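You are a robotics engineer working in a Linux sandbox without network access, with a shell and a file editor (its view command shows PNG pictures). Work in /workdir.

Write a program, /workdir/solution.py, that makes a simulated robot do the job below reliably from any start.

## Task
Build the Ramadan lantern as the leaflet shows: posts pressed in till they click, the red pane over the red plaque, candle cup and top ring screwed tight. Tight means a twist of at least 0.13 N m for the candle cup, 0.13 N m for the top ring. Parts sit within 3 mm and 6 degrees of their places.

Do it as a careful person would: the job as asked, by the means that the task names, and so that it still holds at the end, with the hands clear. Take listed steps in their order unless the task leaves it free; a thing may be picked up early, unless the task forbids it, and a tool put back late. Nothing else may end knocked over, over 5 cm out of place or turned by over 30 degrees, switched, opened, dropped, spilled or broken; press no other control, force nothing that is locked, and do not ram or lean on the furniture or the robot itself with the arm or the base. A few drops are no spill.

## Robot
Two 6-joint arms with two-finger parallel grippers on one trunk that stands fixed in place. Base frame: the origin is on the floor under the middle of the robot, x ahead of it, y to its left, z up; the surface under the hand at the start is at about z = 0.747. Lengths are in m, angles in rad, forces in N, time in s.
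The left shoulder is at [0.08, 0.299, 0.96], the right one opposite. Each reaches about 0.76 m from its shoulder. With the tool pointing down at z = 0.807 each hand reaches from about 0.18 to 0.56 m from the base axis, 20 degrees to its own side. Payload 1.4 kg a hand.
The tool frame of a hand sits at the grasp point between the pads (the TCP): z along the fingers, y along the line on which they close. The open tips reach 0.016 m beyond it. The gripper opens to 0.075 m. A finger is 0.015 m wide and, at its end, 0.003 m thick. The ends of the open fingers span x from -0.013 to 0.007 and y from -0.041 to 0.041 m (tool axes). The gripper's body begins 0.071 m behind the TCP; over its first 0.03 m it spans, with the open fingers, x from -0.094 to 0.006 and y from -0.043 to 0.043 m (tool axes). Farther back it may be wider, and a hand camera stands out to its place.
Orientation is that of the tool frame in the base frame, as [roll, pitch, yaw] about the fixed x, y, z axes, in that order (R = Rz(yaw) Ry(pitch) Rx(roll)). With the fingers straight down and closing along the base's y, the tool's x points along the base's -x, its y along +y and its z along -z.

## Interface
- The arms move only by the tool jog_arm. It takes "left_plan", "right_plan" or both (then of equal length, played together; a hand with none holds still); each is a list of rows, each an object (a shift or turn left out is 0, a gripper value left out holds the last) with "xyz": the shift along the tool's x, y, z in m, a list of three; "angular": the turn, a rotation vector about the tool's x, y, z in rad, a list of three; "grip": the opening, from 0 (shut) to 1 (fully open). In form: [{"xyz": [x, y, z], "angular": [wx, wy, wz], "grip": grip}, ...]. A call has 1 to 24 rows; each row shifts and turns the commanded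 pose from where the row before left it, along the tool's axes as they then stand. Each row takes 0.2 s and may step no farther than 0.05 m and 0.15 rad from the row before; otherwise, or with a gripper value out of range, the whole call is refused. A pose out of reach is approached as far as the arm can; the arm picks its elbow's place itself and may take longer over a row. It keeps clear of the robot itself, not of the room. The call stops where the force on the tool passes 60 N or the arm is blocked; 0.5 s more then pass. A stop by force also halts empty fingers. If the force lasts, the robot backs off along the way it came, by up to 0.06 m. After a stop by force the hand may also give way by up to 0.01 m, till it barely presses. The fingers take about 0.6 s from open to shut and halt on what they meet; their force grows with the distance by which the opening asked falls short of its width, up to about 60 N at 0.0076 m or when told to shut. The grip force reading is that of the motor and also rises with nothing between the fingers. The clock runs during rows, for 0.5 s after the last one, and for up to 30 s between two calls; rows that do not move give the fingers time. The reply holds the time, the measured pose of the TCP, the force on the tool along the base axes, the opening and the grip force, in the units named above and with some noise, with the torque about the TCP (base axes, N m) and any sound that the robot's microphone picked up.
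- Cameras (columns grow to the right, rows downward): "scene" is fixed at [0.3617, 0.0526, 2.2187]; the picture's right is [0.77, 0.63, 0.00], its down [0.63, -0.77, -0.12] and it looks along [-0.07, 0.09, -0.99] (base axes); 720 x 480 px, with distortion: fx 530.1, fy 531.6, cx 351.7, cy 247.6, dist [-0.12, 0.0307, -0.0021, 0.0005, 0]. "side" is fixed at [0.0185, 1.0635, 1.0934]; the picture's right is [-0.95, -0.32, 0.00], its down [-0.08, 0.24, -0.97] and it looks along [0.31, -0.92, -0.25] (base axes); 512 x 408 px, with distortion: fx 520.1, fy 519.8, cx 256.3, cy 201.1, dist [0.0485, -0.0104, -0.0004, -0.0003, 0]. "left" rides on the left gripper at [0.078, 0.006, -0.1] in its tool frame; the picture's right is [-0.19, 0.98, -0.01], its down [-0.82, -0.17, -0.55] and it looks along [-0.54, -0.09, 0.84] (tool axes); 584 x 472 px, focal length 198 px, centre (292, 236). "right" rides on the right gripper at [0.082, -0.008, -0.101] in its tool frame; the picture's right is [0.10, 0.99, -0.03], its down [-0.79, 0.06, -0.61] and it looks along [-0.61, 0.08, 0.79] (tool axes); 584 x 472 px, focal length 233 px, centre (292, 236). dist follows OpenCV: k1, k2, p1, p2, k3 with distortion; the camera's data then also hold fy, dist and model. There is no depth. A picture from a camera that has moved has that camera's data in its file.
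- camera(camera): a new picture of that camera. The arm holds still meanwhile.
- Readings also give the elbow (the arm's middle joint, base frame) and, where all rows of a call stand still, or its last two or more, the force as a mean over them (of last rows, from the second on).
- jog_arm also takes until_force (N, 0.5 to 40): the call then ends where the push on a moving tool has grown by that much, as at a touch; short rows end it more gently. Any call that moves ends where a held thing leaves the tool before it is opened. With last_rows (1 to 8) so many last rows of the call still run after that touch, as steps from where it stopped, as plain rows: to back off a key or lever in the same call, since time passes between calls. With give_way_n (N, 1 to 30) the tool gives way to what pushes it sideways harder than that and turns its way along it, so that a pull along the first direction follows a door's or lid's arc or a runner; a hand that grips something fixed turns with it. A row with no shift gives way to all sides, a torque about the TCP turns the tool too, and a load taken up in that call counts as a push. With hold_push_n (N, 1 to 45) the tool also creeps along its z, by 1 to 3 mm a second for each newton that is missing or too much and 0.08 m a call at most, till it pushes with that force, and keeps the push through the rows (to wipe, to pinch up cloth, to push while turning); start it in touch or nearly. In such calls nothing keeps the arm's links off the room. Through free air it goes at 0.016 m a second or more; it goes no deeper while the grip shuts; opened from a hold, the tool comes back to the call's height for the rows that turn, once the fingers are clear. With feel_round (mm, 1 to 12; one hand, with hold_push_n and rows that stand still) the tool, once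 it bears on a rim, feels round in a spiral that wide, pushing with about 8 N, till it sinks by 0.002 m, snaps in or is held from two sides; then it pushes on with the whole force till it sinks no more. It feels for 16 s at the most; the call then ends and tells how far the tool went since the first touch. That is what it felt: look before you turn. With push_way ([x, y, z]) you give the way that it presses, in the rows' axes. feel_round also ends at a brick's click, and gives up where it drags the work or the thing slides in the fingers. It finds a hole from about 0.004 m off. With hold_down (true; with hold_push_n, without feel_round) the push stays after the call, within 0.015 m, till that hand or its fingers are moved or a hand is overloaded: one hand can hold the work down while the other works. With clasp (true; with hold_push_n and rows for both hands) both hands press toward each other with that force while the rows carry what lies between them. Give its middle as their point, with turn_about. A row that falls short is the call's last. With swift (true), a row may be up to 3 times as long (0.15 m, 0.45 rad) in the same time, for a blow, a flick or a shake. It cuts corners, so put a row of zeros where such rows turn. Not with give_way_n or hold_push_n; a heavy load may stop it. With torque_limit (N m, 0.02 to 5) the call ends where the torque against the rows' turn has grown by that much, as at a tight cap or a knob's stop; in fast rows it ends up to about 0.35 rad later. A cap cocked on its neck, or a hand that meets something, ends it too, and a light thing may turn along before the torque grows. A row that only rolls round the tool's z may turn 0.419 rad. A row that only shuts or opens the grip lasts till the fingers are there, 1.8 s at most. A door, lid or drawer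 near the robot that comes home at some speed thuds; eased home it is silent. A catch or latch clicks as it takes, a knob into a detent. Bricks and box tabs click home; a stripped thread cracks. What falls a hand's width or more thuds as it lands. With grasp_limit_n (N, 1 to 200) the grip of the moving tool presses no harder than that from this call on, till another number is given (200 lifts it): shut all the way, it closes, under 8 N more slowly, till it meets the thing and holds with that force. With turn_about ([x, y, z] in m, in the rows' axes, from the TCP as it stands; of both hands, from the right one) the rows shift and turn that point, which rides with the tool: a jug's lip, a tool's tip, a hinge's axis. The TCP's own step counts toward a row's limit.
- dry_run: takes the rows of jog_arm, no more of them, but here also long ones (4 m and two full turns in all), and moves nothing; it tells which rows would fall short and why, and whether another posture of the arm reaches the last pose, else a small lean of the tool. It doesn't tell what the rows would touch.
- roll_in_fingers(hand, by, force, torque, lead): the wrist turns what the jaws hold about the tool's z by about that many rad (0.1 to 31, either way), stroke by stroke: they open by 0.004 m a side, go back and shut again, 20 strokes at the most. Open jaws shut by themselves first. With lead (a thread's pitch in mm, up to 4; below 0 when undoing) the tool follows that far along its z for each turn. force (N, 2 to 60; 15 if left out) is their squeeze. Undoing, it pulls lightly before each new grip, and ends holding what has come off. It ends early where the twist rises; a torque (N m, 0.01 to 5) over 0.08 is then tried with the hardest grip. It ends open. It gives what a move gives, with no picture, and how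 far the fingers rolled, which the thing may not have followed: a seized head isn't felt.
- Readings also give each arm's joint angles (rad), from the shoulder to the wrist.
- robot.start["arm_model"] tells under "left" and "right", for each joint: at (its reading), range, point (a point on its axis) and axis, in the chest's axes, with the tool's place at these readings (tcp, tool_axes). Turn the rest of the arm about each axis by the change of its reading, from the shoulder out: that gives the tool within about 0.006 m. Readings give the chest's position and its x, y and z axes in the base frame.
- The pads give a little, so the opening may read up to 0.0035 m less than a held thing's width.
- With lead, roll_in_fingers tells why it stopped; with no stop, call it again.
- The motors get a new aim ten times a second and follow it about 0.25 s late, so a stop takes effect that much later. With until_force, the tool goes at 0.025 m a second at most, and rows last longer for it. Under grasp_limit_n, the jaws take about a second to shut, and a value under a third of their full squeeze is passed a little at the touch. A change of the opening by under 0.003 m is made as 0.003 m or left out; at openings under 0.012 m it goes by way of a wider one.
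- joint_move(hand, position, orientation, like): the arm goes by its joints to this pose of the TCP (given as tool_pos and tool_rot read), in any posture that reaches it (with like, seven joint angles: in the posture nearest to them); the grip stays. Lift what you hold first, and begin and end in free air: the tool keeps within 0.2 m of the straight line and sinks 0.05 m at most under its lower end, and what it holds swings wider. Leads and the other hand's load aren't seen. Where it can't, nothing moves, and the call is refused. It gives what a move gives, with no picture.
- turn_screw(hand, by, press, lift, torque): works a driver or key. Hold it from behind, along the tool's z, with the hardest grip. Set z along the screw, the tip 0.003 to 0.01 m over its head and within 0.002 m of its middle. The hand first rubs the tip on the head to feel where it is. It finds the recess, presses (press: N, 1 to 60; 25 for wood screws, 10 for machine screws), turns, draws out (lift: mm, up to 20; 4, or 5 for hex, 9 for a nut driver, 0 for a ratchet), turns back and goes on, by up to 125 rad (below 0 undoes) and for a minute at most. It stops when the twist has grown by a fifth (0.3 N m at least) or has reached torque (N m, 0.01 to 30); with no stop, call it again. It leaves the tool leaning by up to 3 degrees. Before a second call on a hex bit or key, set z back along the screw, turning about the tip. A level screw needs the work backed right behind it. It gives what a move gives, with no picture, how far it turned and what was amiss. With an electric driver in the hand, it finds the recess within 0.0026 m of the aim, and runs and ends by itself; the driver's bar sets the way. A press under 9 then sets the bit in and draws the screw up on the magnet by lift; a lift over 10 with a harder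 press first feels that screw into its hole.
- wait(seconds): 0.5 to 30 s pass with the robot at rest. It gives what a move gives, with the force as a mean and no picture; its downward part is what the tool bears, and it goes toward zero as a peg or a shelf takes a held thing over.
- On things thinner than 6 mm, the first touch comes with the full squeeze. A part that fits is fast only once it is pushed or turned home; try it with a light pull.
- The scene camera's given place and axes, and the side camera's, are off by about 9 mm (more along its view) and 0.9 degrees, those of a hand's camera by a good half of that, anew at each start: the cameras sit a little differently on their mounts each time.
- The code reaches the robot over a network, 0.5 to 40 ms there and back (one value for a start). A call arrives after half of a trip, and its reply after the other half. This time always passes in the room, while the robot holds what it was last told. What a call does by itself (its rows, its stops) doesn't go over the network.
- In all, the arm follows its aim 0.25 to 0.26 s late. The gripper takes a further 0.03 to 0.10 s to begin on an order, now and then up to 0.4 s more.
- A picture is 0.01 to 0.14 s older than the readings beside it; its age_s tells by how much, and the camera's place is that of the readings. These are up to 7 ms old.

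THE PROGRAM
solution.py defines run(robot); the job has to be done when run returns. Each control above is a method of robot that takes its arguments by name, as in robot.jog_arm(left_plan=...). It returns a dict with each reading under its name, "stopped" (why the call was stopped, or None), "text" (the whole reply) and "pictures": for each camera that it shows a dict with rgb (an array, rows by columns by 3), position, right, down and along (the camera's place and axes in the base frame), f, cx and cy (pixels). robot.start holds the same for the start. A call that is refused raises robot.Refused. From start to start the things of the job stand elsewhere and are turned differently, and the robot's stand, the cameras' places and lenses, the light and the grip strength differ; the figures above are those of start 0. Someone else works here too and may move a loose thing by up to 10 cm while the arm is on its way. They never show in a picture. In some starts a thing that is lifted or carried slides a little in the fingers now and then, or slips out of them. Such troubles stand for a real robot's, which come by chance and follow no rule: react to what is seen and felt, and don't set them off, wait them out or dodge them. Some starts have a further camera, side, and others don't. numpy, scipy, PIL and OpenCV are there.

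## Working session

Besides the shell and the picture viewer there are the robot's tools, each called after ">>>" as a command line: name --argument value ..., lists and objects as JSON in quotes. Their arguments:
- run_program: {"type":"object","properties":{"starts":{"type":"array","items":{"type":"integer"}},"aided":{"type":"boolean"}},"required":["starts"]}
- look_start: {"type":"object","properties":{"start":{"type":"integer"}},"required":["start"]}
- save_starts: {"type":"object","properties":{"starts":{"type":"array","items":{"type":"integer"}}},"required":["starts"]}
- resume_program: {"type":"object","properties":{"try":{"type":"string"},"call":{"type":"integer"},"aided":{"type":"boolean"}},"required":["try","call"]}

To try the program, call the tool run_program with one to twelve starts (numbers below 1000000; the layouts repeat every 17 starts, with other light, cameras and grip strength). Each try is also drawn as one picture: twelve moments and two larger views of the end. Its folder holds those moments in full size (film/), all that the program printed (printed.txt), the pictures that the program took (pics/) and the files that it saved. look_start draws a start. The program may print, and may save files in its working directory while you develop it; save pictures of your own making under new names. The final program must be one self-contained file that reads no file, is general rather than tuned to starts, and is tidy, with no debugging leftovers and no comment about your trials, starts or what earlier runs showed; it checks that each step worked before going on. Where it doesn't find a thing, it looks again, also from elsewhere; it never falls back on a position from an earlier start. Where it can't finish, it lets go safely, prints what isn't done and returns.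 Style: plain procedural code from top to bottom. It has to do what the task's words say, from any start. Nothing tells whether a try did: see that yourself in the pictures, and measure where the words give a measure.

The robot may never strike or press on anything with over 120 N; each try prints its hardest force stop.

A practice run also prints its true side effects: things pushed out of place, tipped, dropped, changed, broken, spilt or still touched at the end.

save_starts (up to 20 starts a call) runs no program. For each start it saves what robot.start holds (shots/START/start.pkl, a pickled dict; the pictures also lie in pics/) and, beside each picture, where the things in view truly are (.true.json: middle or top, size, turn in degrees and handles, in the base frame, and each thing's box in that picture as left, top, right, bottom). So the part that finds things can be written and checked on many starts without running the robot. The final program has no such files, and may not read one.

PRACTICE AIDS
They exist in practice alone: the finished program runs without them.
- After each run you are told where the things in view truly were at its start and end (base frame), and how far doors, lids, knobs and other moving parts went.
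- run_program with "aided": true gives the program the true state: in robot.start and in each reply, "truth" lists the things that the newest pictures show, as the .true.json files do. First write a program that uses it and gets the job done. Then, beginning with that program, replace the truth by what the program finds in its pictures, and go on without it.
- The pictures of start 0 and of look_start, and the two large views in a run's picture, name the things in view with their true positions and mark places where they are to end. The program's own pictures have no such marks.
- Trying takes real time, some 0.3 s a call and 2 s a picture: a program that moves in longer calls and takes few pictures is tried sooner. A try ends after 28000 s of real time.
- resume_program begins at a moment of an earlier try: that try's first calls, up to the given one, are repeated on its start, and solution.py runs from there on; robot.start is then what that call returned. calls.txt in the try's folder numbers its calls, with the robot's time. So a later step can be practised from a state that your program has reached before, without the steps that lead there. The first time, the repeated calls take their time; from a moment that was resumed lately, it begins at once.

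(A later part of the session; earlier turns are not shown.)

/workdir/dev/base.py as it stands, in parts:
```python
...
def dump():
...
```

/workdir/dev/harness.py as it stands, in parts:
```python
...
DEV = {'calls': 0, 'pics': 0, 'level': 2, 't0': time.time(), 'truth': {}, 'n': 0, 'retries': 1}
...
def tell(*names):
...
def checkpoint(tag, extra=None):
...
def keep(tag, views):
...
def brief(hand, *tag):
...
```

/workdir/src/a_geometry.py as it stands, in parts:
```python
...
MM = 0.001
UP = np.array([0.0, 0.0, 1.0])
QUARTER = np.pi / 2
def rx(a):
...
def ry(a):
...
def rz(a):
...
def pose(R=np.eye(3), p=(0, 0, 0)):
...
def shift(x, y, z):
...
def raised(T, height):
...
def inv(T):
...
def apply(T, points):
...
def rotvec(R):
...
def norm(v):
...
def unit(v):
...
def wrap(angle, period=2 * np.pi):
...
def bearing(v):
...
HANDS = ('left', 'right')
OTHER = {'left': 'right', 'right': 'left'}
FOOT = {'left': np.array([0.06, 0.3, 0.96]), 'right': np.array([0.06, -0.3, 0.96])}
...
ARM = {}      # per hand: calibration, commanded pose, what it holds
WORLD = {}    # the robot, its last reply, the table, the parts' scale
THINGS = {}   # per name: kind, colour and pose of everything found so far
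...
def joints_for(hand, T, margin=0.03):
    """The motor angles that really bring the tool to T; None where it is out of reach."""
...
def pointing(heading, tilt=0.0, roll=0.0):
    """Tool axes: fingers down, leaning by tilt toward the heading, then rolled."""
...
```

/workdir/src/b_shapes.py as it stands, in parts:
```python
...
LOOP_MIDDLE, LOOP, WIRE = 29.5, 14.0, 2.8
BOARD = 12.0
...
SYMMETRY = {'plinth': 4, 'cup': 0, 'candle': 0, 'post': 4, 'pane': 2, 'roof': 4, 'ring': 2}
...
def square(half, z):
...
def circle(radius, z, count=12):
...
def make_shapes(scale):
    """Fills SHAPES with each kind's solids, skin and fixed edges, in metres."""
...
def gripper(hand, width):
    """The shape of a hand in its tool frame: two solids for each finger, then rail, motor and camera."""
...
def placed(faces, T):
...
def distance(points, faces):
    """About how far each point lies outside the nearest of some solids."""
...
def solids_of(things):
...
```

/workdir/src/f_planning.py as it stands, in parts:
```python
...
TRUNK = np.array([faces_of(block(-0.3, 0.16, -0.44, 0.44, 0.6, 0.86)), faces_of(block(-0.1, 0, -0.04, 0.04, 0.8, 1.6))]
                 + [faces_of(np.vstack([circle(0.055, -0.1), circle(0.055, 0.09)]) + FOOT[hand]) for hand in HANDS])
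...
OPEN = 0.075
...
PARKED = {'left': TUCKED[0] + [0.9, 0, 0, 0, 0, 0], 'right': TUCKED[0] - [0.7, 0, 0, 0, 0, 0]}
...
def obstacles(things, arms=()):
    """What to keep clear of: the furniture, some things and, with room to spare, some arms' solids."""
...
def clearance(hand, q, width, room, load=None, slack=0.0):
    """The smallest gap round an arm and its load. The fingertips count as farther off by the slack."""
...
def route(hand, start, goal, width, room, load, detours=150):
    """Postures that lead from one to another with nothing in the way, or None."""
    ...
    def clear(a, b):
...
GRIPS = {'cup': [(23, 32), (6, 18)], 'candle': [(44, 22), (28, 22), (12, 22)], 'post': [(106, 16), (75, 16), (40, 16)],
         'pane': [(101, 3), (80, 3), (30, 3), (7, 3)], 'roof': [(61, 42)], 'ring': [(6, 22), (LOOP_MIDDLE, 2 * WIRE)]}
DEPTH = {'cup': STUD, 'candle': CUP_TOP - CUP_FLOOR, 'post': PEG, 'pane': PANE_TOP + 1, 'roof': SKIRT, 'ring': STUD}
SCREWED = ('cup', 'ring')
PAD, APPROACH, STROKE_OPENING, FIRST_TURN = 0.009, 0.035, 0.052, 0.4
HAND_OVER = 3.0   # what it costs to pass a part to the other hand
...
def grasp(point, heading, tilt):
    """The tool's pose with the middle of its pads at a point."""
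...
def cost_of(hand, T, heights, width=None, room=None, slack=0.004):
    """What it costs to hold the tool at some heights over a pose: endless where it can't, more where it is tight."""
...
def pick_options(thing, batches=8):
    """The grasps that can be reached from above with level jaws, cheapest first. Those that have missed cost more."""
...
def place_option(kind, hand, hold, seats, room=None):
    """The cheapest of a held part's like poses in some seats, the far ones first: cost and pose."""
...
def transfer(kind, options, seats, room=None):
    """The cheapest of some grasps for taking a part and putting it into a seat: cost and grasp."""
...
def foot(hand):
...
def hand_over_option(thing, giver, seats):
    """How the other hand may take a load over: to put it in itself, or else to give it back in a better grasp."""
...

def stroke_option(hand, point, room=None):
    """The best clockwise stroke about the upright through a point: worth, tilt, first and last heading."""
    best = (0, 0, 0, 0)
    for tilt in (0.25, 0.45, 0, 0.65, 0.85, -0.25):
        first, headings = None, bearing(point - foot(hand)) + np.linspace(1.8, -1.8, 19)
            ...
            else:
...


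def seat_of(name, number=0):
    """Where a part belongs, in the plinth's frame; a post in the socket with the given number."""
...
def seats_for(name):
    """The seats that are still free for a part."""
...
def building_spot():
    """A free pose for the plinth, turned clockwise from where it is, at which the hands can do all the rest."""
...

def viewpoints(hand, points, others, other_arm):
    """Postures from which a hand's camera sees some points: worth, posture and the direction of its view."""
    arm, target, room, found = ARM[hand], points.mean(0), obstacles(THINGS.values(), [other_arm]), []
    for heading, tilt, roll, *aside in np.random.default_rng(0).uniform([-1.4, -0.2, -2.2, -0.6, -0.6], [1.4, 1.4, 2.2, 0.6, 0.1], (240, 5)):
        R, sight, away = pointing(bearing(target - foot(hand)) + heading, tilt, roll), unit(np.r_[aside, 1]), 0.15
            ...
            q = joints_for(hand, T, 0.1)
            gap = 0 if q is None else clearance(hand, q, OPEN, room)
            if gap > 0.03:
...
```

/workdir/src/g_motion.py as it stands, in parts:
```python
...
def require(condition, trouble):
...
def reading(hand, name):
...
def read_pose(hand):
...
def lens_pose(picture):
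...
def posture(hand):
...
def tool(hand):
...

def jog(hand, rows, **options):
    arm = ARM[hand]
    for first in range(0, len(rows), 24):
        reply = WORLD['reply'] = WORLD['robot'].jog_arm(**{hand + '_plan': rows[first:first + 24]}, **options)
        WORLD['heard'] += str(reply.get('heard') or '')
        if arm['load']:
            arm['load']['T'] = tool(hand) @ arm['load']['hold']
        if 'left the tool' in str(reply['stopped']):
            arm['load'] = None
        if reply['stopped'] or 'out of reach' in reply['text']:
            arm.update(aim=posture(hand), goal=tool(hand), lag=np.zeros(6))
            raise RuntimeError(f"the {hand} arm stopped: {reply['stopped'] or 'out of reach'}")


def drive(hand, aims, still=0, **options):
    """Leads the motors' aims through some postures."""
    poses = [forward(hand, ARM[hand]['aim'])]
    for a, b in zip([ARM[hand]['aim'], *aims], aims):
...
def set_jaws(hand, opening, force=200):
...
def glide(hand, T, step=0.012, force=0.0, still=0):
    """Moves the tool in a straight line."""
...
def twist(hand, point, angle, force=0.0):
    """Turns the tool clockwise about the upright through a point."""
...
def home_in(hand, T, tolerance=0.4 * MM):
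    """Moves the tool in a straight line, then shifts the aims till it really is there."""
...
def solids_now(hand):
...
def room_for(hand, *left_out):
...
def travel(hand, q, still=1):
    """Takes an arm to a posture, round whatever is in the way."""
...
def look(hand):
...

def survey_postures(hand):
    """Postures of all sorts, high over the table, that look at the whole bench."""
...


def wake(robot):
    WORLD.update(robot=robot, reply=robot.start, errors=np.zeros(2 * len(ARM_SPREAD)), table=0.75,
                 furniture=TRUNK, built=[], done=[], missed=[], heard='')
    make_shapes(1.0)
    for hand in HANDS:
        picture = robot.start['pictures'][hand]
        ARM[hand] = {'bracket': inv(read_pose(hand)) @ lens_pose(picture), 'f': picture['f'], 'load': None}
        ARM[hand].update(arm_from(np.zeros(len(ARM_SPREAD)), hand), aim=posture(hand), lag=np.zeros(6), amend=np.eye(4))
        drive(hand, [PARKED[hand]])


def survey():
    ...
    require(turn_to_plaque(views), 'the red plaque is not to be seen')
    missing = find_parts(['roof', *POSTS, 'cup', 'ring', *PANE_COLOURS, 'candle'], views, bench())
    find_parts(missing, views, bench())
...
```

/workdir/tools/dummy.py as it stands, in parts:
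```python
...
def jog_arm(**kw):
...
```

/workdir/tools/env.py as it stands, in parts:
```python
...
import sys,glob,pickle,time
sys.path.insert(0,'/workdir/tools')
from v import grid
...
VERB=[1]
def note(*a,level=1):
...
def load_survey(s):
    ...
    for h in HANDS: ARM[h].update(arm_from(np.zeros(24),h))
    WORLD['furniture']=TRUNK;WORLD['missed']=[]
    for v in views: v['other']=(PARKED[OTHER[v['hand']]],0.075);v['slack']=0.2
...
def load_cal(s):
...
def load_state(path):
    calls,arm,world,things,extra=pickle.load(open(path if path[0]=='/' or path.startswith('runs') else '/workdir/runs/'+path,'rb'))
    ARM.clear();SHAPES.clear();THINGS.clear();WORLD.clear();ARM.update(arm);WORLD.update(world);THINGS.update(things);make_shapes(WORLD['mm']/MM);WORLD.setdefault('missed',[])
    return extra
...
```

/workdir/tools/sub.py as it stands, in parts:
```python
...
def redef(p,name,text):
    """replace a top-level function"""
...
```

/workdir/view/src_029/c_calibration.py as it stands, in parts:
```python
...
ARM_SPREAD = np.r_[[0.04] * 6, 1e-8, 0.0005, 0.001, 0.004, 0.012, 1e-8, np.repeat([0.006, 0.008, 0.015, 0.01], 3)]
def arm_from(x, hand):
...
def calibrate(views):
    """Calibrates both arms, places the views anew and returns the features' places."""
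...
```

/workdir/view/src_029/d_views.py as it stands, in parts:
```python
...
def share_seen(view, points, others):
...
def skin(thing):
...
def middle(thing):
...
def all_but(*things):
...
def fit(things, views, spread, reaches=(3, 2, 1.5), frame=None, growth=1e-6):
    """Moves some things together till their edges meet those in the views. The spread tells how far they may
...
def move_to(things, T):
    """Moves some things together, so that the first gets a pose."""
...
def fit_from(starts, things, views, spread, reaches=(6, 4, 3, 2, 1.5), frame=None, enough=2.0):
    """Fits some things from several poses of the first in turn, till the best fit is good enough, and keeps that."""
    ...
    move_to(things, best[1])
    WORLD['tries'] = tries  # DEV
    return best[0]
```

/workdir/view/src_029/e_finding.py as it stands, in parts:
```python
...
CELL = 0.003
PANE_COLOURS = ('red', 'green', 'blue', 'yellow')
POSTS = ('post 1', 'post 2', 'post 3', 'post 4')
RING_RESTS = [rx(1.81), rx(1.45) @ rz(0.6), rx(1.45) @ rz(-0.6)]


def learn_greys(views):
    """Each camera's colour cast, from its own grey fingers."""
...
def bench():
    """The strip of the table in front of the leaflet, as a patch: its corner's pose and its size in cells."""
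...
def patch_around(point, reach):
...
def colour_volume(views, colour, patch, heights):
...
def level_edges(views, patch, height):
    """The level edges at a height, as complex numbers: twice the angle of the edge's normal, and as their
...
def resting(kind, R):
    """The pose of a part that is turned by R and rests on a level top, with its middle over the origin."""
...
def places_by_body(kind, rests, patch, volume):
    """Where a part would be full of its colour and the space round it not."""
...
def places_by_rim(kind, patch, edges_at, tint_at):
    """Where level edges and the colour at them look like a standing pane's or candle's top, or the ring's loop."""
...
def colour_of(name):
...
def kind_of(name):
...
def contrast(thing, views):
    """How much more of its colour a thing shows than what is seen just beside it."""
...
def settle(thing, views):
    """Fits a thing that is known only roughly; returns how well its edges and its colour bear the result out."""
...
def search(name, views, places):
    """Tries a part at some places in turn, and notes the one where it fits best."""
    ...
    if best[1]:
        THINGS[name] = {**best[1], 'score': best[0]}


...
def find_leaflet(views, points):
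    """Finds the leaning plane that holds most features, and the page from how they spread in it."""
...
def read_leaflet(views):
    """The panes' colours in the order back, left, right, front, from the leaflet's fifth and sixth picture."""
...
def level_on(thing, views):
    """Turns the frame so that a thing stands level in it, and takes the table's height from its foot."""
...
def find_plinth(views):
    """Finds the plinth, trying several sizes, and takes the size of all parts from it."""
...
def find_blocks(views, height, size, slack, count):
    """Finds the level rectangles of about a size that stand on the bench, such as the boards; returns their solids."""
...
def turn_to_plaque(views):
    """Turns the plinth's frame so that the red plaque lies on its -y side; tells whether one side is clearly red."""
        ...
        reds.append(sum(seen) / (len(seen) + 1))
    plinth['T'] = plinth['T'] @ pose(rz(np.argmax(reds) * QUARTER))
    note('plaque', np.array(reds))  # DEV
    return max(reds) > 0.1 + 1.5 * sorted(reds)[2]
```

```bash
cd /workdir; cat > src/h_steps.py <<'EOF'


# ---------------------------------------------------------------- looking closer

# How the lantern may have been shifted and turned on the table, and a load in the jaws.
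LANTERN_ASIDE = [(aside, 0) for aside in circle(0.006, 0, 5)] + [((0, 0, 0), -0.13 * k) for k in range(-1, 6)]
LANTERN_ASIDE += product(circle(0.013, 0, 8), (0, 0.15, -0.15, -0.3))
LOAD_ASIDE = [(aside, 0) for aside in [(0, 0, 0), *circle(0.003, 0, 4) @ rx(QUARTER)]]
LOAD_ASIDE += product([(0, 0, 0), *circle(0.007, 0, 6) @ rx(QUARTER)], (0, 0.09, -0.09, 0.2, -0.2))
LOAD_ASIDE += product([(0, 0, 0), *circle(0.014, 0, 8) @ rx(QUARTER)], (0, 0.15, -0.15, 0.33, -0.33, 0.5, -0.5))
SEEN = 0.45   # the share of a thing's edges that has to be met


def park(hand):
    travel(hand, PARKED[hand], 0)


def look_around(hand, points, others, count, known=(), steep=0, floor=0.0):
    """Views of some points from sides as unlike each other, and some known ones, as the hand can find over a floor."""
    options, views, known = viewpoints(hand, points, others, solids_now(OTHER[hand]), floor), [], list(known)
    if reading(hand, 'width') < 0.07:
        set_jaws(hand, OPEN)
    while options and len(views) < count:
        options.sort(key=lambda option: option[0] * abs(option[2][2]) ** steep
                     * min([1.5] + [norm(np.cross(option[2], way) * [1, 1, 3]) for way in known]))
        _, q, way = options.pop()
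        if route(hand, posture(hand), q, OPEN, room_for(hand), None, 0 if views else 20):
            travel(hand, q, 2)
            views.append({**look(hand), 'slack': 1.0})
            known.append(way)
    require(views, f'the {hand} hand finds no place to look from')
    return views


def look_at(points, others, count, floor, steep=0):
    """Views of some points from the nearer of the empty hands."""
    hands = sorted((hand for hand in HANDS if not ARM[hand]['load']), key=lambda hand: norm(points.mean(0) - foot(hand)))
    park(OTHER[hands[0]])
    return look_around(hands[0], points, others, count, steep=steep, floor=floor)


def loose_parts():
    return [thing for thing in all_but(*WORLD['built'], *(arm['load'] for arm in ARM.values())) if thing['kind'] in GRIPS]


def look_closer(thing):
    """Fits a part to close views; tells whether it is about where it was thought to be. Notes which of its
    neighbours have gone."""
    views = look_at(skin(thing)[::3], all_but(thing), 3, skin(thing)[:, 2].max())
    before = thing['T']  # DEV
    score = settle(thing, views)
    note('closer', thing['name'], score, (thing['T'] - before)[:3, 3] * 1000, np.degrees(rotvec((thing['T'] @ inv(before))[:3, :3])))  # DEV
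    keep('closer' + thing['name'], views)  # DEV
    for other in loose_parts():
        plain = [view for view in views if share_seen(view, skin(other)[::3], all_but(other)) > 0.8]
        if other is not thing and plain and norm(middle(other) - middle(thing)) < 0.2:
            other['gone'] = fit([other], plain, (2, 2, 1, 0.3, 0.3, 2), (4, 3, 2))[0] < 0.3
            note('   gone', other['name'], level=1 if other['gone'] else 9)  # DEV
    thing['gone'] = score < 0.62
    return not thing['gone']


def locate(name):
    """Looks for a part where it was last seen, in a seat near that, round that place, then all over the bench."""
    spots, views = list(apply(bench()[0], [(x, 0.25, 0) for x in (0.7, 0.45, 0.95, 0.2)])), []
    if name in THINGS:
        thing = THINGS[name]
        last, seats = np.r_[middle(thing)[:2], WORLD['table']], on_plinth(seats_for(name))
        spots = sorted([last, *spots], key=lambda spot: norm(spot - last))
        for thing['T'] in [T for T in seats if norm(T[:2, 3] - last[:2]) < 0.02] + [thing['T']]:
            if look_closer(thing):
                return thing
    for spot in spots:
        views += look_at(spot + circle(0.14, 0.02), [], 6, WORLD['table'] + 0.135, steep=2)
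        keep('search' + name, views)  # DEV
        if not find_parts([name], views, patch_around(spot, 0.21), fallen=True) and look_closer(THINGS[name]):
            return THINGS[name]
    require(False, f'the {name} is not to be seen')


def find_lantern():
    """Finds the lantern anew, from over it, when it has been moved."""
    built, before = WORLD['built'], THINGS['plinth']['T']
    top = max(skin(thing)[:, 2].max() for thing in built)
    views, patch = look_at(before[:3, 3] + circle(0.14, 0.02), [], 6, top, steep=1), patch_around(before[:3, 3], 0.21)
    keep('lantern', views)  # DEV
    move_to(built, raised(before, -1))
    places = places_by_body('plinth', [np.eye(3)], patch, colour_volume(views, 'brass', patch, LAYERS) ** 3)
    starts = [T @ pose(rz(k * QUARTER)) for T in [before, *places] for k in range(4)]
    score = fit_from([raised(T, WORLD['table'] - T[2, 3]) for T in starts], built, views[:3], (6, 6, 2, 0.3, 0.3, 15), (8, 6, 4, 3, 2))
    note('found lantern', score, (built[0]['T'] - before)[:3, 3] * 1000)  # DEV
    built[0]['gone'] = score < SEEN or not turn_to_plaque(views)
    if built[0]['gone']:
        move_to(built, before)
    require(not built[0]['gone'], 'the lantern or its plaque is not to be seen')


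def register(views):
    """Fits the lantern to each view in turn, and moves the earlier views along with it."""
    plinth = THINGS['plinth']
    for n, view in enumerate(views):
        before = plinth['T']
        level = pose(rz(bearing(before[:, 0])), [*before[:2, 3], WORLD['table']])
        starts = [before] + [level @ pose(rz(turn), aside) for aside, turn in LANTERN_ASIDE]
        score = fit_from(starts, WORLD['built'], [view], (4, 4, 2, 0.4, 0.4, 3), enough=0.76)
        note('   lantern', view['hand'], WORLD['fits'], score, (plinth['T'] - before)[:3, 3] * 1000, np.degrees(rotvec((plinth['T'] @ inv(before))[:3, :3])), level=2)  # DEV
        plinth['gone'] = score < SEEN
        if plinth['gone']:
            keep('nolantern', views)  # DEV
            move_to(WORLD['built'], before)
        require(not plinth['gone'], 'the lantern is not where it was')
        for earlier in views[:n]:
            earlier['T'] = plinth['T'] @ inv(before) @ earlier['T']
            ARM[earlier['hand']]['amend'] = plinth['T'] @ inv(before) @ ARM[earlier['hand']]['amend']
    return views


def measure_load(hand, views):
    """Measures how the load lies in the hand."""
    thing, T = ARM[hand]['load'], tool(hand)
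    across = unit(np.cross(T[:3, 1], thing['T'][:3, 2]))
    pads = pose(np.column_stack([across, T[:3, 1], np.cross(across, T[:3, 1])]), apply(T, PAD * UP))
    spin = 10 if thing['kind'] in ('ring', 'roof') else 1.2
    starts = [pads @ pose(ry(turn), aside) @ inv(pads) @ thing['T'] for aside, turn in LOAD_ASIDE]
    score = fit_from(starts, [thing], views, (2, 1.5, 2, 1.2, 3, spin), frame=pads, enough=0.64)
    slid = inv(starts[0]) @ thing['T']
    note('   held', WORLD['fits'], score, slid[:3, 3] * 1000, np.degrees(rotvec(slid[:3, :3])), level=2)  # DEV
    keep('measure', views)  # DEV
    require(score > 0.33, f"the {thing['name']} can't be made out in the hand")
    thing['hold'] = inv(T) @ thing['T']
    require(norm(slid[:3, 3]) < 0.012 and slid[2, 2] > np.cos(0.15), f"the {thing['name']} has slid in the jaws")


def measure(hand):
    """Measures with both cameras where the lantern stands and how the load lies in the hand."""
    measure_load(hand, register([look(OTHER[hand]), look(hand)]))


def on_plinth(seats):
    return [THINGS['plinth']['T'] @ seat for seat in seats]


def misfit(thing, seat):
    """Where a part's foot is, seen from its seat."""
    return (inv(THINGS['plinth']['T'] @ seat) @ thing['T'])[:3, 3]


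def sits_in(thing, seat):
    """Whether a part is down in its seat; a nut need only be on its stud."""
    off, highest = inv(THINGS['plinth']['T'] @ seat) @ thing['T'], 0.0075 if thing['kind'] in SCREWED else 0.003
    return norm(off[:2, 3]) < 0.003 and off[2, 3] < highest and off[2, 2] > np.cos(0.1)


# ---------------------------------------------------------------- taking and passing

def rise(hand, height, way=UP):
    """Draws the tool away in a straight line, as far as the arm allows."""
    T = ARM[hand]['goal']
    while height > 0 and joints_for(hand, shift(*0.005 * way) @ T, 0.01) is not None:
        T, height = shift(*0.005 * way) @ T, height - 0.005
    if T is not ARM[hand]['goal']:
        glide(hand, T)


def way_out(hand, T, width, thing, way):
    """How far the open jaws have to go from a pose to be clear of a part."""
    jaws, own, back = apply(T, gripper(hand, 0)['skin']), solids_of([thing]), APPROACH
    while distance(jaws + back * way, own).min() < 0.01 and joints_for(hand, shift(*(back + 0.005) * way) @ T) is not None:
        back += 0.005
    return back


def close_on(thing, option, way):
    """Comes to a part against a way, looks at it once more, and grips it."""
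    hand, T = option['hand'], thing['T'] @ option['at']
    set_jaws(hand, option['opening'])
    back = way_out(hand, T, option['opening'], thing, way)
    travel(hand, joints_for(hand, shift(*back * way) @ T, 0.01), 2)
    views = [look(hand)]
    before = thing['T']  # DEV
    score = fit([thing], views, (3, 3, 1, 0.3, 0.3, 1), (6, 4, 3, 2))[0]
    note('pregrasp', score, contrast(thing, views), (thing['T'] - before)[:3, 3] * 1000)  # DEV
    keep('pregrasp', views)  # DEV
    T = thing['T'] @ option['at']
    WORLD['missed'].append(T)
    require(score + min(contrast(thing, views), 0.3) > SEEN, f"the {thing['name']} is no longer there")
    home_in(hand, shift(*(back - 0.007) * way) @ T, 1.5 * MM)
    home_in(hand, shift(*0.005 * way) @ T, 0.8 * MM)
    glide(hand, T, 0.003)
    set_jaws(hand, 0, 30 if thing['kind'] in ('pane', 'candle') else 200)
    brief(hand, 'gripped', option['width'])  # DEV
    width = reading(hand, 'width')
    require(width > 0.001 and abs(width + 0.0008 - option['width']) < 0.004, f"the {thing['name']} isn't in the jaws")
    WORLD['missed'].pop()
    thing.update(hold=option['hold'], width=width, fast=False)
    ARM[OTHER[hand]]['load'], ARM[hand]['load'] = None, thing


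def let_go(hand, thing, way=UP):
    ARM[hand]['load'] = None
    set_jaws(hand, reading(hand, 'width') + 0.012)
    rise(hand, way_out(hand, tool(hand), 0, thing, way), way)


def take(thing, option):
    hand = option['hand']
    park(OTHER[hand])
    close_on(thing, option, UP)
    glide(hand, raised(ARM[hand]['goal'], 0.025), 0.004)
    rise(hand, 0.1)


def hand_over(giver, option, T):
    """Holds the load out at a pose, where the other hand looks at it and takes it."""
    thing, taker = ARM[giver]['load'], option['hand']
    note('handover', giver, apply(option['at'], PAD * UP) * 1000, option['at'][:3, 2])  # DEV
    park(taker)
    travel(giver, joints_for(giver, T), 2)
    measure_load(giver, look_around(taker, skin(thing)[::3], all_but(thing), 3))
    close_on(thing, option, -(thing['T'] @ option['at'])[:3, 2])
    let_go(giver, thing, -tool(giver)[:3, 2])
    park(giver)


def put_down(hand, T):
    thing, goal = ARM[hand]['load'], T @ inv(ARM[hand]['load']['hold'])
    note('putdown', T[:3, 3], T[:3, 2])  # DEV
    park(OTHER[hand])
    travel(hand, joints_for(hand, raised(goal, APPROACH)))
    home_in(hand, raised(goal, 0.006), MM)
    glide(hand, goal, 0.002, still=1)
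    let_go(hand, thing)


def holder():
    return next((hand for hand in HANDS if ARM[hand]['load']), None)


def regrip(seats):
    """Passes the load to the other hand, or sets it down another way round, if it can't be put in as it is held.
    Tells whether it did."""
    hand = holder()
    thing = ARM[hand]['load']
    cost = place_option(thing['kind'], hand, thing['hold'], seats, obstacles(all_but(thing)))[0]
    if cost < HAND_OVER:
        return False
    meeting = hand_over_option(thing, hand, seats) if thing['kind'] in ('post', 'pane', 'candle') else None
    if meeting:
        hand_over(hand, *meeting)
        return True
    better, T = resting_option(thing, hand, seats)
    if better < cost:
        put_down(hand, T)
    return better < cost


# ---------------------------------------------------------------- placing

def bring(hand, seats):
    """Carries the load over the handiest of some seats, turned as suits the hand, and sets the other camera on it."""
    thing = ARM[hand]['load']
    park(OTHER[hand])
    cost, T = place_option(thing['kind'], hand, thing['hold'], seats, room_for(hand))
    require(cost < np.inf, f"the {thing['name']} can't be put in with this grip")
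    travel(hand, joints_for(hand, raised(T @ inv(thing['hold']), DEPTH[thing['kind']] * WORLD['mm'] + 0.02)))
    points = apply(thing['T'], np.vstack([square(0.01, 0.01), square(0.01, -0.015), square(0.03, -0.01)]))
    own = unit(points.mean(0) - (tool(hand) @ ARM[hand]['mount'])[:3, 3])
    look_around(OTHER[hand], points, all_but(thing), 1, [own])
    return inv(THINGS['plinth']['T']) @ T


def over(hand, seat, height):
    """The tool's pose that holds the load at a height over its seat."""
    return THINGS['plinth']['T'] @ raised(seat, height) @ inv(ARM[hand]['load']['hold'])


def start_in(hand, seat):
    """Sets the load into the mouth of its seat."""
    thing = ARM[hand]['load']
    mouth = DEPTH[thing['kind']] * WORLD['mm']
    measure(hand)
    home_in(hand, over(hand, seat, mouth + 0.005), MM)
    for tries in range(8):
        measure(hand)
        note('   at', misfit(thing, seat) * 1000 - [0, 0, mouth * 1000])  # DEV
        aside = shift(*rz(2.4 * tries)[:, 0] * 0.5 * MM * np.sqrt(tries)) @ seat
        home_in(hand, over(hand, aside, mouth + 0.002))
        glide(hand, over(hand, aside, mouth - 0.005), MM, still=1)
        brief(hand, '   tap', misfit(thing, seat) * 1000 - [0, 0, mouth * 1000])  # DEV
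        measure(hand)
        note('   seen', misfit(thing, seat) * 1000 - [0, 0, mouth * 1000])  # DEV
        if misfit(thing, seat)[2] < mouth - 0.0025 and norm(misfit(thing, seat)[:2]) < 0.003:
            return
        glide(hand, over(hand, seat, mouth + 0.004))
    require(False, f"the {thing['name']} doesn't go in")


def push_home(hand, seat):
    """Lowers the load to the bottom of its seat; a post is pressed till it clicks."""
    thing = ARM[hand]['load']
    for height in misfit(thing, seat)[2] * np.array([0.92, 0.8, 0.55, 0.25, 0] if thing['kind'] == 'pane' else [0]):
        glide(hand, over(hand, seat, height), 0.003)
        brief(hand, '   down', misfit(thing, seat) * 1000)  # DEV
        require(misfit(thing, seat)[2] < height + 0.005, f"the {thing['name']} sticks")
    if thing['kind'] == 'post':
        for force in (6, 11, 17, 24, 32, 40, 48):
            if not thing['fast']:
                glide(hand, over(hand, seat, 0), force=force, still=1)
                brief(hand, '   press', force)  # DEV
        glide(hand, over(hand, seat, 0))
        require(thing['fast'], f"the {thing['name']} doesn't click")


def add_to_lantern(thing, seat):
    """From now on a part counts as part of the lantern."""
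    off, kind = inv(THINGS['plinth']['T'] @ seat) @ thing['T'], thing['kind']
    thing['T'] = THINGS['plinth']['T'] @ seat @ (pose(rz(bearing(off[:, 0])), off[2, 3] * UP) if kind in SCREWED else pose())
    WORLD['built'].append(thing)


def check_seat(hand, thing, seat):
    """Looks whether a part that was let go sits in its seat."""
    views = register([look(OTHER[hand]), look(hand)])
    score = fit_from([thing['T'], *on_plinth([seat])], [thing], views, (2, 2, 4, 1.5, 1.5, 4))
    off = inv(*on_plinth([seat])) @ thing['T']  # DEV
    note('seated', thing['name'], score, off[:3, 3] * 1000, np.degrees(rotvec(off[:3, :3])))  # DEV
    keep('seated' + thing['name'], views)  # DEV
    require(score > SEEN and sits_in(thing, seat), f"the {thing['name']} doesn't sit right")
    add_to_lantern(thing, seat)


def put_on(name):
    """Finds a part, takes it and puts it into its seat."""
    seats = seats_for(name)
    for _ in range(4):
        if not holder():
            thing = locate(name)
            for seat in seats:
                if sits_in(thing, seat) and (thing['kind'] != 'post' or thing.get('fast')):
                    return add_to_lantern(thing, seat)
            cost, option = transfer(thing['kind'], pick_options(thing), on_plinth(seats), obstacles(all_but(thing)))
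            require(option, f'no hand can take the {name}')
            note('option', cost, option['hand'], np.degrees(np.arccos(-option['at'][2, 2])))  # DEV
            take(thing, option)
        if not regrip(on_plinth(seats)):
            break
    hand, thing = holder(), THINGS[name]
    require(hand, f'no good grip on the {name} is found')
    seat = bring(hand, on_plinth(seats))
    checkpoint('over' + name, (hand, seat))  # DEV
    start_in(hand, seat)
    if name in SCREWED:
        thing['fast'], seat = True, pose(rz(-FIRST_TURN)) @ seat
        twist(hand, middle(thing), FIRST_TURN, 3)
        glide(hand, ARM[hand]['goal'])
    else:
        push_home(hand, seat)
    let_go(hand, thing)
    check_seat(hand, thing, seat)
    tell(thing['kind'], name, 'plinth')  # DEV


# ---------------------------------------------------------------- screwing

TIGHT = 0.25   # N m more than it takes to run a nut down; the job asks for 0.13


def grip_point(thing):
    return apply(thing['T'], (GRIPS['cup'][0][0] if thing['kind'] == 'cup' else LOOP_MIDDLE + 2) * WORLD['mm'] * UP)


def reach_for(hand, thing, heading, tilt):
    """Brings the open jaws round the cup or the ring on the lantern."""
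    park(OTHER[hand])
    set_jaws(hand, STROKE_OPENING)
    travel(hand, joints_for(hand, raised(grasp(grip_point(thing), heading, tilt), APPROACH), 0.01))
    register([look(hand)])
    glide(hand, raised(grasp(grip_point(thing), heading, tilt), APPROACH - 0.005))
    glide(hand, grasp(grip_point(thing), heading, tilt), 0.008)


def get_hold(hand, thing, heading, tilt):
    """Grips the cup or the ring on its stud. The jaws turn the ring's loop flat or crosswise to them."""
    views = register([look(hand)])
    before = thing['T']  # DEV
    score = fit([thing], views, (0.01, 0.01, 1, 0.01, 0.01, 5), frame=thing['T'])[0]
    note('   on stud', score, misfit(thing, seat_of(thing['name'])) * 1000, np.degrees(rotvec((thing['T'] @ inv(before))[:3, :3])))  # DEV
    keep('stud', views)  # DEV
    tell(thing['name'], 'plinth')  # DEV
    home_in(hand, grasp(grip_point(thing), heading, tilt), 0.8 * MM)
    set_jaws(hand, 0)
    require(score > 0.2 and reading(hand, 'width') > 0.002, f"the {thing['name']} isn't in the jaws")
    thing['T'] = thing['T'] @ pose(rz(heading + QUARTER * (reading(hand, 'width') > 0.02) - bearing(thing['T'][:, 0])))


def stroke(hand, thing, angle, torques, snug=False):
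    """Turns a nut by up to an angle, in short steps once it is snug. A push keeps the plinth from turning along.
    Returns how far it was turned and whether it is tight."""
    turned, excess, push = 0, [0, 0], 22
    while turned < angle - 0.01 and sum(excess[-2:]) < 2 * TIGHT:
        free = excess[-1] < 0.08 and not snug
        step, push = min(0.37 if free else 0.05, angle - turned), min(push + 2 * (not free), 38)
        twist(hand, grip_point(thing), step, 10 if free else push)
        thing['T'], turned = thing['T'] @ pose(rz(-step)), turned + step
        torques.append(reading(hand, 'wrist_torque')[2])
        excess.append(torques[-1] - min(np.median(torques + [0.05] * 20), 0.1))
    note('stroke', hand, angle, torques[2 - len(excess):], reading(hand, 'width'), reading(hand, 'force'))  # DEV
    twist(hand, grip_point(thing), -0.1 * excess[-1])
    return turned - 0.1 * excess[-1], sum(excess[-2:]) >= 2 * TIGHT


def screw_tight(name):
    thing, torques = THINGS[name], []
    room = obstacles(all_but(thing))
    (worth, tilt, first, last), hand = max((stroke_option(hand, grip_point(thing), room), hand) for hand in HANDS)
    note('strokes', hand, worth, tilt)  # DEV
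    require(worth > 0, f'no hand can turn the {name}')
    heading = (first + last) / 2
    reach_for(hand, thing, heading, tilt)
    for _ in range(30):
        start = first - (first - bearing(thing['T'][:, 0])) % QUARTER * (name == 'ring')
        twist(hand, grip_point(thing), heading - start)
        get_hold(hand, thing, start, tilt)
        turned, tight = stroke(hand, thing, start - last, torques)
        heading = start - turned
        set_jaws(hand, STROKE_OPENING)
        if tight:
            twist(hand, grip_point(thing), heading - (first + last) / 2)
            rise(hand, 0.04)
            fit([thing], register([look(hand)]), (0.01, 0.01, 1, 0.01, 0.01, 5), frame=thing['T'])
            tell(name, 'plinth', 'roof')  # DEV
            note('down by', misfit(thing, seat_of(name)) * 1000)  # DEV
            require(misfit(thing, seat_of(name))[2] < 0.0035, f'the {name} jams before it is down')
            return
    require(False, f"the {name} doesn't get tight")


def slide_plinth():
    """Slides the plinth by its cup to where the hands reach it well, turning it clockwise only, and feels
    whether the cup is still tight."""
    plinth, cup, spot = THINGS['plinth'], THINGS['cup'], building_spot()
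    room, ways = obstacles(all_but(plinth, cup)), []
    for hand, tilt, turn in product(HANDS, (0.25, 0, 0.5, 0.75), np.linspace(-1.8, 1.8, 13)):
        heading = bearing(middle(cup) - foot(hand)) + turn
        at = inv(plinth['T']) @ grasp(grip_point(cup), heading, tilt)
        cost = sum(cost_of(hand, T @ at, (0, APPROACH), STROKE_OPENING, room)
                   for T in (plinth['T'], spot, spot @ pose(rz(-FIRST_TURN))))
        ways.append((cost + (tilt - 0.25) ** 2 + 0.02 * turn ** 2, hand, heading, tilt))
    cost, hand, heading, tilt = min(ways)
    note('slide', cost, hand, (spot - plinth['T'])[:3, 3] * 1000, rotvec((spot @ inv(plinth['T']))[:3, :3]))  # DEV
    if cost < np.inf:
        reach_for(hand, cup, heading, tilt)
        get_hold(hand, cup, heading, tilt)
        glide(hand, spot @ inv(plinth['T']) @ ARM[hand]['goal'], 0.006)
        move_to(WORLD['built'], spot)
        home_in(hand, ARM[hand]['goal'], 2 * MM)
        _, tight = stroke(hand, cup, FIRST_TURN, [], snug=True)
        let_go(hand, cup)
        register([look(hand)])
        tell('cup', 'plinth')  # DEV
        if not tight:
            screw_tight('cup')


# ---------------------------------------------------------------- the job

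def back_off():
    """Lifts the hands clear; they let go of all but a loose load."""
    for hand in sorted(HANDS, key=lambda hand: bool(ARM[hand]['load'])):
        load, fingers = ARM[hand]['load'], apply(tool(hand), [PAD * UP])
        nearest = min(THINGS.values(), key=lambda thing: distance(fingers, solids_of([thing]))[0], default=None)
        if load and not load['fast']:
            rise(hand, max(skin(thing)[:, 2].max() for thing in WORLD['built']) + 0.03 - skin(load)[:, 2].min())
        elif nearest and distance(fingers, solids_of([nearest]))[0] < 0.025:
            let_go(hand, nearest, -tool(hand)[:3, 2] if nearest is ARM[OTHER[hand]]['load'] else UP)


def persist(step, *arguments):
    """Does a step, and begins it anew if something goes wrong; tells whether it got done."""
    for tries in range(7):
        try:
            if tries:
                back_off()
            if WORLD['built'] and THINGS['plinth'].get('gone'):
                find_lantern()
            step(*arguments)
            return True
        except (RuntimeError, WORLD['robot'].Refused) as trouble:
            print(f'Trouble: {trouble}.')
            WORLD['troubles'] += 1
            checkpoint(f"trouble{DEV['calls']}")  # DEV
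    return False


def leave():
    """Sets down what a hand still holds, and takes the hands away."""
    back_off()
    if holder():
        cost, T = resting_option(ARM[holder()]['load'], holder())
        require(cost < np.inf, 'there is no place to set the load down')
        put_down(holder(), T)
    for hand in HANDS:
        park(hand)


def build():
    """Puts the parts on in the leaflet's order; returns those that it couldn't."""
    posts = sorted(POSTS, key=lambda name: min(norm(middle(THINGS[name]) - foot(hand)) for hand in HANDS) if name in THINGS else 1)
    names = ['cup', 'candle', *posts, *WORLD['panes'], 'roof', 'ring']
    for n, name in enumerate(names):
        if name in WORLD.setdefault('done', []): continue  # DEV
        if not persist(put_on, name) or name in SCREWED and not persist(screw_tight, name):
            return names[n:]
        if name == 'cup':
            persist(slide_plinth)
        WORLD['done'].append(name)  # DEV
        checkpoint(name)  # DEV
    return []


def run(robot):
    wake(robot)
    undone = build() if persist(survey, []) else ['whole lantern']
    persist(leave)
    print('Not done: the ' + ', '.join(undone) + '.' if undone else 'The lantern is built.')
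EOF
python3 - <<'EOF'
import sys
sys.path.insert(0,'/workdir/tools'); from sub import *
sub('h_',"def way_out(hand, T, width, thing, way):","def way_out(hand, T, thing, way):","way_out(hand, T, option['opening'], thing, way)","way_out(hand, T, thing, way)","way_out(hand, tool(hand), 0, thing, way)","way_out(hand, tool(hand), thing, way)")
sub('d_',"WORLD['tries'] = tries","WORLD['fits'] = tries")
redef('g_','jog','''
def jog(hand, rows, **options):
    """Plays some rows, and keeps track of the load: where it is, whether it has clicked home or has been lost."""
    arm = ARM[hand]
    for first in range(0, len(rows), 24):
        reply = WORLD['reply'] = WORLD['robot'].jog_arm(**{hand + '_plan': rows[first:first + 24]}, **options)
        trouble = reply['stopped'] or 'out of reach' in reply['text'] and 'out of reach'
        for side, load in [(side, ARM[side]['load']) for side in HANDS if ARM[side]['load']]:
            load['T'] = tool(side) @ load['hold'] if side == hand else load['T']
            load['fast'] |= load['kind'] == 'post' and 'snap' in str(reply.get('heard'))
            if reading(side, 'width') < load['width'] / 2:
                ARM[side]['load'], trouble = None, f"the {load['name']} has slipped out"
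                load['T'] = raised(load['T'], WORLD['table'] - skin(load)[:, 2].min())
        if trouble:
            arm.update(aim=posture(hand), goal=tool(hand), lag=np.zeros(6))
            raise RuntimeError(trouble)
''')
redef('g_','survey_postures','''
def survey_postures(hand, first):
    """Postures of all sorts, high over the table, that look at the whole bench."""
    postures = []
    for i, heading in enumerate(np.linspace(*{'left': (1.35, -0.85), 'right': (-0.6, 1.0)}[hand], 22), first):
        far, high, tilt, lean, roll = (0.5 + i * np.array([0.618, 0.414, 0.732, 0.449, 0.16])) % 1
        R = pointing(heading, 0.65 * tilt) @ rx(0.9 * lean - 0.45) @ rz(1.6 * np.sin(2 * np.pi * roll))
        reached = (joints_for(hand, pose(R, FOOT[hand] + rz(heading) @ [reach, 0, 0.09 * high - 0.005]), 0.06)
                   for reach in np.arange(0.26 + 0.08 * far + 0.05 * tilt, 0.2, -0.02))
        postures += [q for q in reached if q is not None][:1]
    return postures
''')
redef('g_','wake','''
def wake(robot):
    WORLD.update(robot=robot, reply=robot.start, errors=np.zeros(2 * len(ARM_SPREAD)), table=0.75,
                 furniture=TRUNK, built=[], missed=[], troubles=0)
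    make_shapes(1.0)
    for hand in HANDS:
        picture = robot.start['pictures'][hand]
        ARM[hand] = {'bracket': inv(read_pose(hand)) @ lens_pose(picture), 'f': picture['f'], 'load': None,
                     'aim': posture(hand), 'goal': read_pose(hand), 'lag': np.zeros(6), 'amend': np.eye(4)}
        ARM[hand].update(arm_from(np.zeros(len(ARM_SPREAD)), hand))
''')
redef('g_','survey','''
def find_all(views, points):
    """Finds the leaflet, the plinth, the furniture and the parts."""
    THINGS.clear()
    learn_greys(views)
    require(find_leaflet(views, points), 'the leaflet is not to be seen')
    level_on(THINGS['leaflet'], views)
    WORLD['panes'] = read_leaflet(views)
    require(find_plinth(views), 'the plinth is not to be seen')
    WORLD.update(table=THINGS['plinth']['T'][2, 3], built=[THINGS['plinth']])
    require(turn_to_plaque(views), 'the red plaque is not to be seen')
    blocks = find_blocks(views, BOARD * WORLD['mm'], np.multiply((250, 280), WORLD['mm']), 0.003, 2)
    blocks += find_blocks(views, 0.085, (0.22, 0.286), 0.016, 1)
    trunk = pose(rz(bearing(foot('left') - foot('right')) - QUARTER), foot('left')) @ shift(*-FOOT['left'])
    WORLD['furniture'] = np.array([*placed(TRUNK, trunk), *map(faces_of, blocks)])
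    missing = find_parts(['roof', *POSTS, 'cup', 'ring', *PANE_COLOURS, 'candle'], views, bench())
    find_parts(missing, views, bench())


def survey(views):
    """Looks all over the bench, adding to some views; calibrates the arms from them, and finds what is there."""
    for hand in HANDS:
        drive(hand, [PARKED[hand]])
    for hand, first in product(HANDS, [len(views)]):
        for q in survey_postures(hand, first):
            drive(hand, [q], 2)
            views.append(look(hand))
        drive(hand, [PARKED[hand]])
    keep('survey', views)  # DEV
    find_all(views, calibrate(views))
    checkpoint('survey')  # DEV
''')
sub('e_',"""    plinth['T'] = plinth['T'] @ pose(rz(np.argmax(reds) * QUARTER))
""","""    move_to(WORLD['built'], plinth['T'] @ pose(rz(np.argmax(reds) * QUARTER)))
""",
"RING_RESTS = [rx(1.81), rx(1.45) @ rz(0.6), rx(1.45) @ rz(-0.6)]\n",
"""LAYERS = np.arange(27) * 2 * CELL
# How each kind can rest on a level top; all but the ring are laid out upright.
RESTS = {kind: [np.eye(3), rx(QUARTER)] for kind in ('post', 'pane', 'candle')}
RESTS.update(plinth=[np.eye(3)], roof=[np.eye(3), rx(2.18)], cup=[np.eye(3), rx(1.1), rx(QUARTER), rx(np.pi)],
             ring=[rx(1.81), rx(1.45) @ rz(0.6), rx(1.45) @ rz(-0.6), np.eye(3)])
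""",
"THINGS[name] = {**best[1], 'score': best[0]}","THINGS[name] = best[1]\n        best[1]['score'] = best[0]  # DEV")
redef('e_','find_parts','''
def find_parts(names, views, patch, fallen=False):
    """Looks for some parts on a patch of the table; returns the names of those that it misses."""
    volume = cache(lambda colour: colour_volume(views, colour, patch, LAYERS) ** 3)
    edges_at = cache(lambda height: level_edges(views, patch, height))
    for name in names:
        THINGS.pop(name, None)
        kind, colour, places = kind_of(name), colour_of(name), []
        rests = [[R] for R in RESTS[kind]] if fallen else [RESTS[kind][:3 if kind == 'ring' else 1]]
        if colour == 'brass' or fallen:
            places += [places_by_body(kind, some, patch, volume(colour)) for some in rests]
        if kind in ('pane', 'candle', 'ring'):
            places.append(places_by_rim(kind, patch, edges_at, lambda height: colour_volume(views, colour, patch, [height])[0]))
        search(name, views, [T for row in zip_longest(*places) for T in row if T is not None])
    return [name for name in names if name not in THINGS]
''')
sub('f_',"def viewpoints(hand, points, others, other_arm):","def viewpoints(hand, points, others, other_arm, floor):",
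'''    for heading, tilt, roll, *aside in np.random.default_rng(0).uniform([-1.4, -0.2, -2.2, -0.6, -0.6], [1.4, 1.4, 2.2, 0.6, 0.1], (240, 5)):''',
'''    rng, corners = np.random.default_rng(WORLD['troubles']), np.vstack(gripper(hand, OPEN)['solids'])
    for heading, tilt, roll, *aside in rng.uniform([-1.4, -0.2, -2.2, -0.6, -0.6], [1.4, 1.4, 2.2, 0.6, 0.1], (240, 5)):''',
"gap = 0 if q is None else clearance(hand, q, OPEN, room)","gap = 0 if q is None else min(clearance(hand, q, OPEN, room), apply(T, corners)[:, 2].min() - floor + 0.015)",
"def stroke_option(",'''def resting_option(thing, hand, seats=()):
    """The best way to set a load down on free table, so that it can be taken anew for some seats: cost and pose."""
    kind, held, room, found = thing['kind'], thing['T'], obstacles(all_but(thing)), [(np.inf, None)]
    ways = np.random.default_rng(0).uniform([0.35, 0.08, 0, 0, 0], [0.85, 0.38, 2 * np.pi, 2 * np.pi, len(RESTS[kind])], (9000, 5))
    for x, y, heading, spin, rest in ways:
        R = rz(heading) @ RESTS[kind][int(rest)] @ rz(spin - wrap(spin, 2 * np.pi / (SYMMETRY[kind] or 72)))
        thing['T'] = bench()[0] @ shift(x, y, 0) @ resting(kind, R)
        T = thing['T'] @ inv(thing['hold'])
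        if abs(T[2, 1]) < 0.2 and distance(skin(thing), room['faces']).min() > 0.015:
            cost = cost_of(hand, T, (0, APPROACH), thing['width'] + 0.012, room, 0.01)
            if cost < np.inf:
                found.append((cost + (transfer(kind, pick_options(thing, 1), seats, room)[0] if seats else 0), thing['T']))
                if min(cost for cost, _ in found) < 1 + len(found) / 20:
                    break
    thing['T'] = held
    return min(found, key=lambda pair: pair[0])


def stroke_option(''')
EOF
sed -i "s/WORLD\['furniture'\]=TRUNK;WORLD\['missed'\]=\[\]/WORLD.update(furniture=TRUNK,missed=[],troubles=0,table=0.75)/; s/WORLD.setdefault('missed',\[\])/WORLD.setdefault('missed',[]);WORLD.setdefault('troubles',0)/" tools/env.py
cat > tools/det.py <<'EOF'
exec(open('/workdir/tools/env.py').read())
VERB[0]=int(os.environ.get('V',0))
for s in map(int,sys.argv[1:]):
    views,th,P=load_cal(s);t=time.time();find_all(views,P)
    miss=[n for n in ['roof', *POSTS, 'cup', 'ring', *PANE_COLOURS, 'candle'] if n not in THINGS]
    names=[n for n in THINGS if n.split()[0] in th and n!='leaflet'];A=np.array([middle(THINGS[n]) for n in names]);W=np.eye(4)
    for it in range(4):
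        TT=[min(th[n.split()[0]],key=lambda t:norm(apply(W,a)-t['centre'])) for n,a in zip(names,A)];B=np.array([t['centre'] for t in TT])
        w=norm(apply(W,A)-B)<[0.05,0.02,0.01,0.006][it];a,b=A[w].mean(0),B[w].mean(0)
        R=Rotation.align_vectors(np.r_[B[w]-b,[UP*9]],np.r_[A[w]-a,[UP*9]])[0].as_matrix();W=pose(R,b-R@a)
    out=[]
    for n,a,tt in zip(names,A,TT):
        k=THINGS[n]['kind'];dy=np.degrees(wrap(bearing((W@THINGS[n]['T'])[:3,0])-np.radians(tt['yaw']),2*np.pi/SYMMETRY[k])) if SYMMETRY[k] else 0
        e=(apply(W,a)-tt['centre'])*1000
        out.append(f"{n[:2]} {THINGS[n]['score']*100:.0f}"+(f"[{e[0]:.0f} {e[1]:.0f} {e[2]:.0f} y{dy:.0f}]" if np.abs(e).max()>2 or abs(dy)>3 else ''))
    print(s,round(time.time()-t),len(WORLD['furniture'])-4,f"s {WORLD['mm']*1000/(th['plinth'][0]['size'][0]/0.132):.3f}",miss,' '.join(out),flush=True)
    pickle.dump((ARM,WORLD,THINGS,W),open(f'view/cal/d{s}.pkl','wb'))
EOF
(python3 tools/det.py 0 1 2 3 4 5 6 7 8 > /tmp/d1.txt 2>&1 & python3 tools/det.py 9 10 11 12 13 14 15 16 > /tmp/d2.txt 2>&1; wait); cat /tmp/d1.txt /tmp/d2.txt
```

```text
0 83 3 s 1.004 [] pl 93[-2 -0 -3 y-0] ro 110 po 114 po 114 po 116 po 91[3 -2 -1 y24] cu 117 ri 101[-0 -1 -2 y-1] re 117 gr 115 bl 115 ye 114[0 1 2 y-0] ca 111
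1 73 3 s 1.004 [] pl 90[1 -1 -3 y-0] ro 95 po 110 po 114 po 110 po 113 cu 113 ri 113[-2 -1 2 y0] re 100 gr 98 bl 85 ye 106 ca 86
2 72 3 s 1.009 [] pl 85[-0 1 -3 y-0] ro 98 po 110 po 107 po 108 po 106 cu 108 ri 99 re 95 gr 109 bl 103 ye 110 ca 92
3 63 3 s 0.998 [] pl 93[-1 -1 -3 y-0] ro 104 po 113 po 112 po 100[2 -1 -1 y-4] po 100[-1 3 -8 y5] cu 119 ri 109 re 96 gr 94 bl 105 ye 112 ca 95
4 54 3 s 0.999 [] pl 89 ro 106 po 113 po 106 po 96[1 -2 0 y18] po 111 cu 116 ri 111 re 106 gr 103[-8 2 3 y-1] bl 109[-2 1 1 y0] ye 75[-670 715 -9 y-17] ca 93
5 59 3 s 1.000 [] pl 90[-0 -1 -4 y0] ro 103 po 108 po 106 po 108 po 113 cu 107 ri 102[0 -1 1 y4] re 119[-1 2 0 y-0] gr 114 bl 109 ye 99 ca 109
6 53 3 s 1.002 [] pl 88[-0 -1 -4 y-0] ro 93 po 99 po 104[2 -3 4 y-1] po 86[-1 5 -16 y-7] po 79[1 2 -3 y21] cu 107 ri 89 re 94 gr 103 bl 107 ye 93[-2 1 -0 y1] ca 78
7 55 3 s 1.004 [] pl 91[-1 -0 -3 y0] ro 97 po 110 po 113 po 111 po 115 cu 117 ri 113[0 0 0 y3] re 100 gr 101 bl 98 ye 106 ca 81
8 61 3 s 1.001 [] pl 92[0 -0 -4 y-0] ro 105 po 108 po 97[2 -1 2 y-11] po 109[2 -5 5 y-1] po 110 cu 117 ri 70[3 -9 2 y42] re 92 gr 101 bl 97 ye 109 ca 100
9 77 3 s 0.999 [] pl 85[-1 -1 -3 y-0] ro 91 po 111 po 102 po 105 po 100 cu 105 ri 104 re 103 gr 102 bl 104 ye 102 ca 88
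10 74 3 s 1.001 [] pl 93[1 -1 -4 y-0] ro 108 po 114 po 115 po 114 po 89[0 -1 0 y-10] cu 116 ri 112 re 108 gr 110 bl 121 ye 121 ca 104
11 68 3 s 0.994 [] pl 76[0 1 -3 y-0] ro 111 po 107 po 110 po 111 po 105 cu 115 ri 92[-1 -0 1 y5] re 103 gr 90[-0 1 -2 y1] bl 91 ye 118 ca 106
12 58 3 s 0.993 [] pl 85[-0 1 -3 y-0] ro 87[0 2 -1 y-0] po 114 po 94[1 -4 1 y-14] po 116[0 -2 0 y0] po 80[3 -4 2 y22] cu 116 ri 102[-2 -2 2 y2] re 106[0 2 -1 y0] gr 102[0 3 -1 y-0] bl 96[0 2 2 y-0] ye 104[0 3 -1 y0] ca 78[-2 3 -1 y0]
13 68 3 s 0.996 [] pl 87[1 1 -3 y-0] ro 90 po 105 po 104 po 104 po 113 cu 103 ri 76[-1 -3 2 y17] re 96 gr 115 bl 104 ye 101 ca 86
14 59 3 s 1.002 [] pl 90 ro 100[0 -1 -3 y-1] po 115[1 -0 9 y-1] po 114[1 0 11 y0] po 115[1 0 9 y0] po 117[1 1 11 y0] cu 113[0 1 8 y0] ri 95[1 2 12 y-1] re 103[-1 -1 -4 y-0] gr 121[0 -0 -8 y-0] bl 113[0 -1 -7 y-1] ye 117[1 -1 -7 y0] ca 109[-0 -0 -3 y0]
15 52 3 s 1.000 [] pl 88[1 -0 -3 y-0] ro 88 po 107 po 109 po 107 po 111 cu 107 ri 89 re 103 gr 99 bl 98 ye 106 ca 99
16 53 3 s 1.001 [] pl 89[-1 -0 -3 y0] ro 104 po 113[-0 -1 2 y-3] po 109 po 111 po 111 cu 118 ri 106 re 118 gr 112 bl 109 ye 120 ca 112
```

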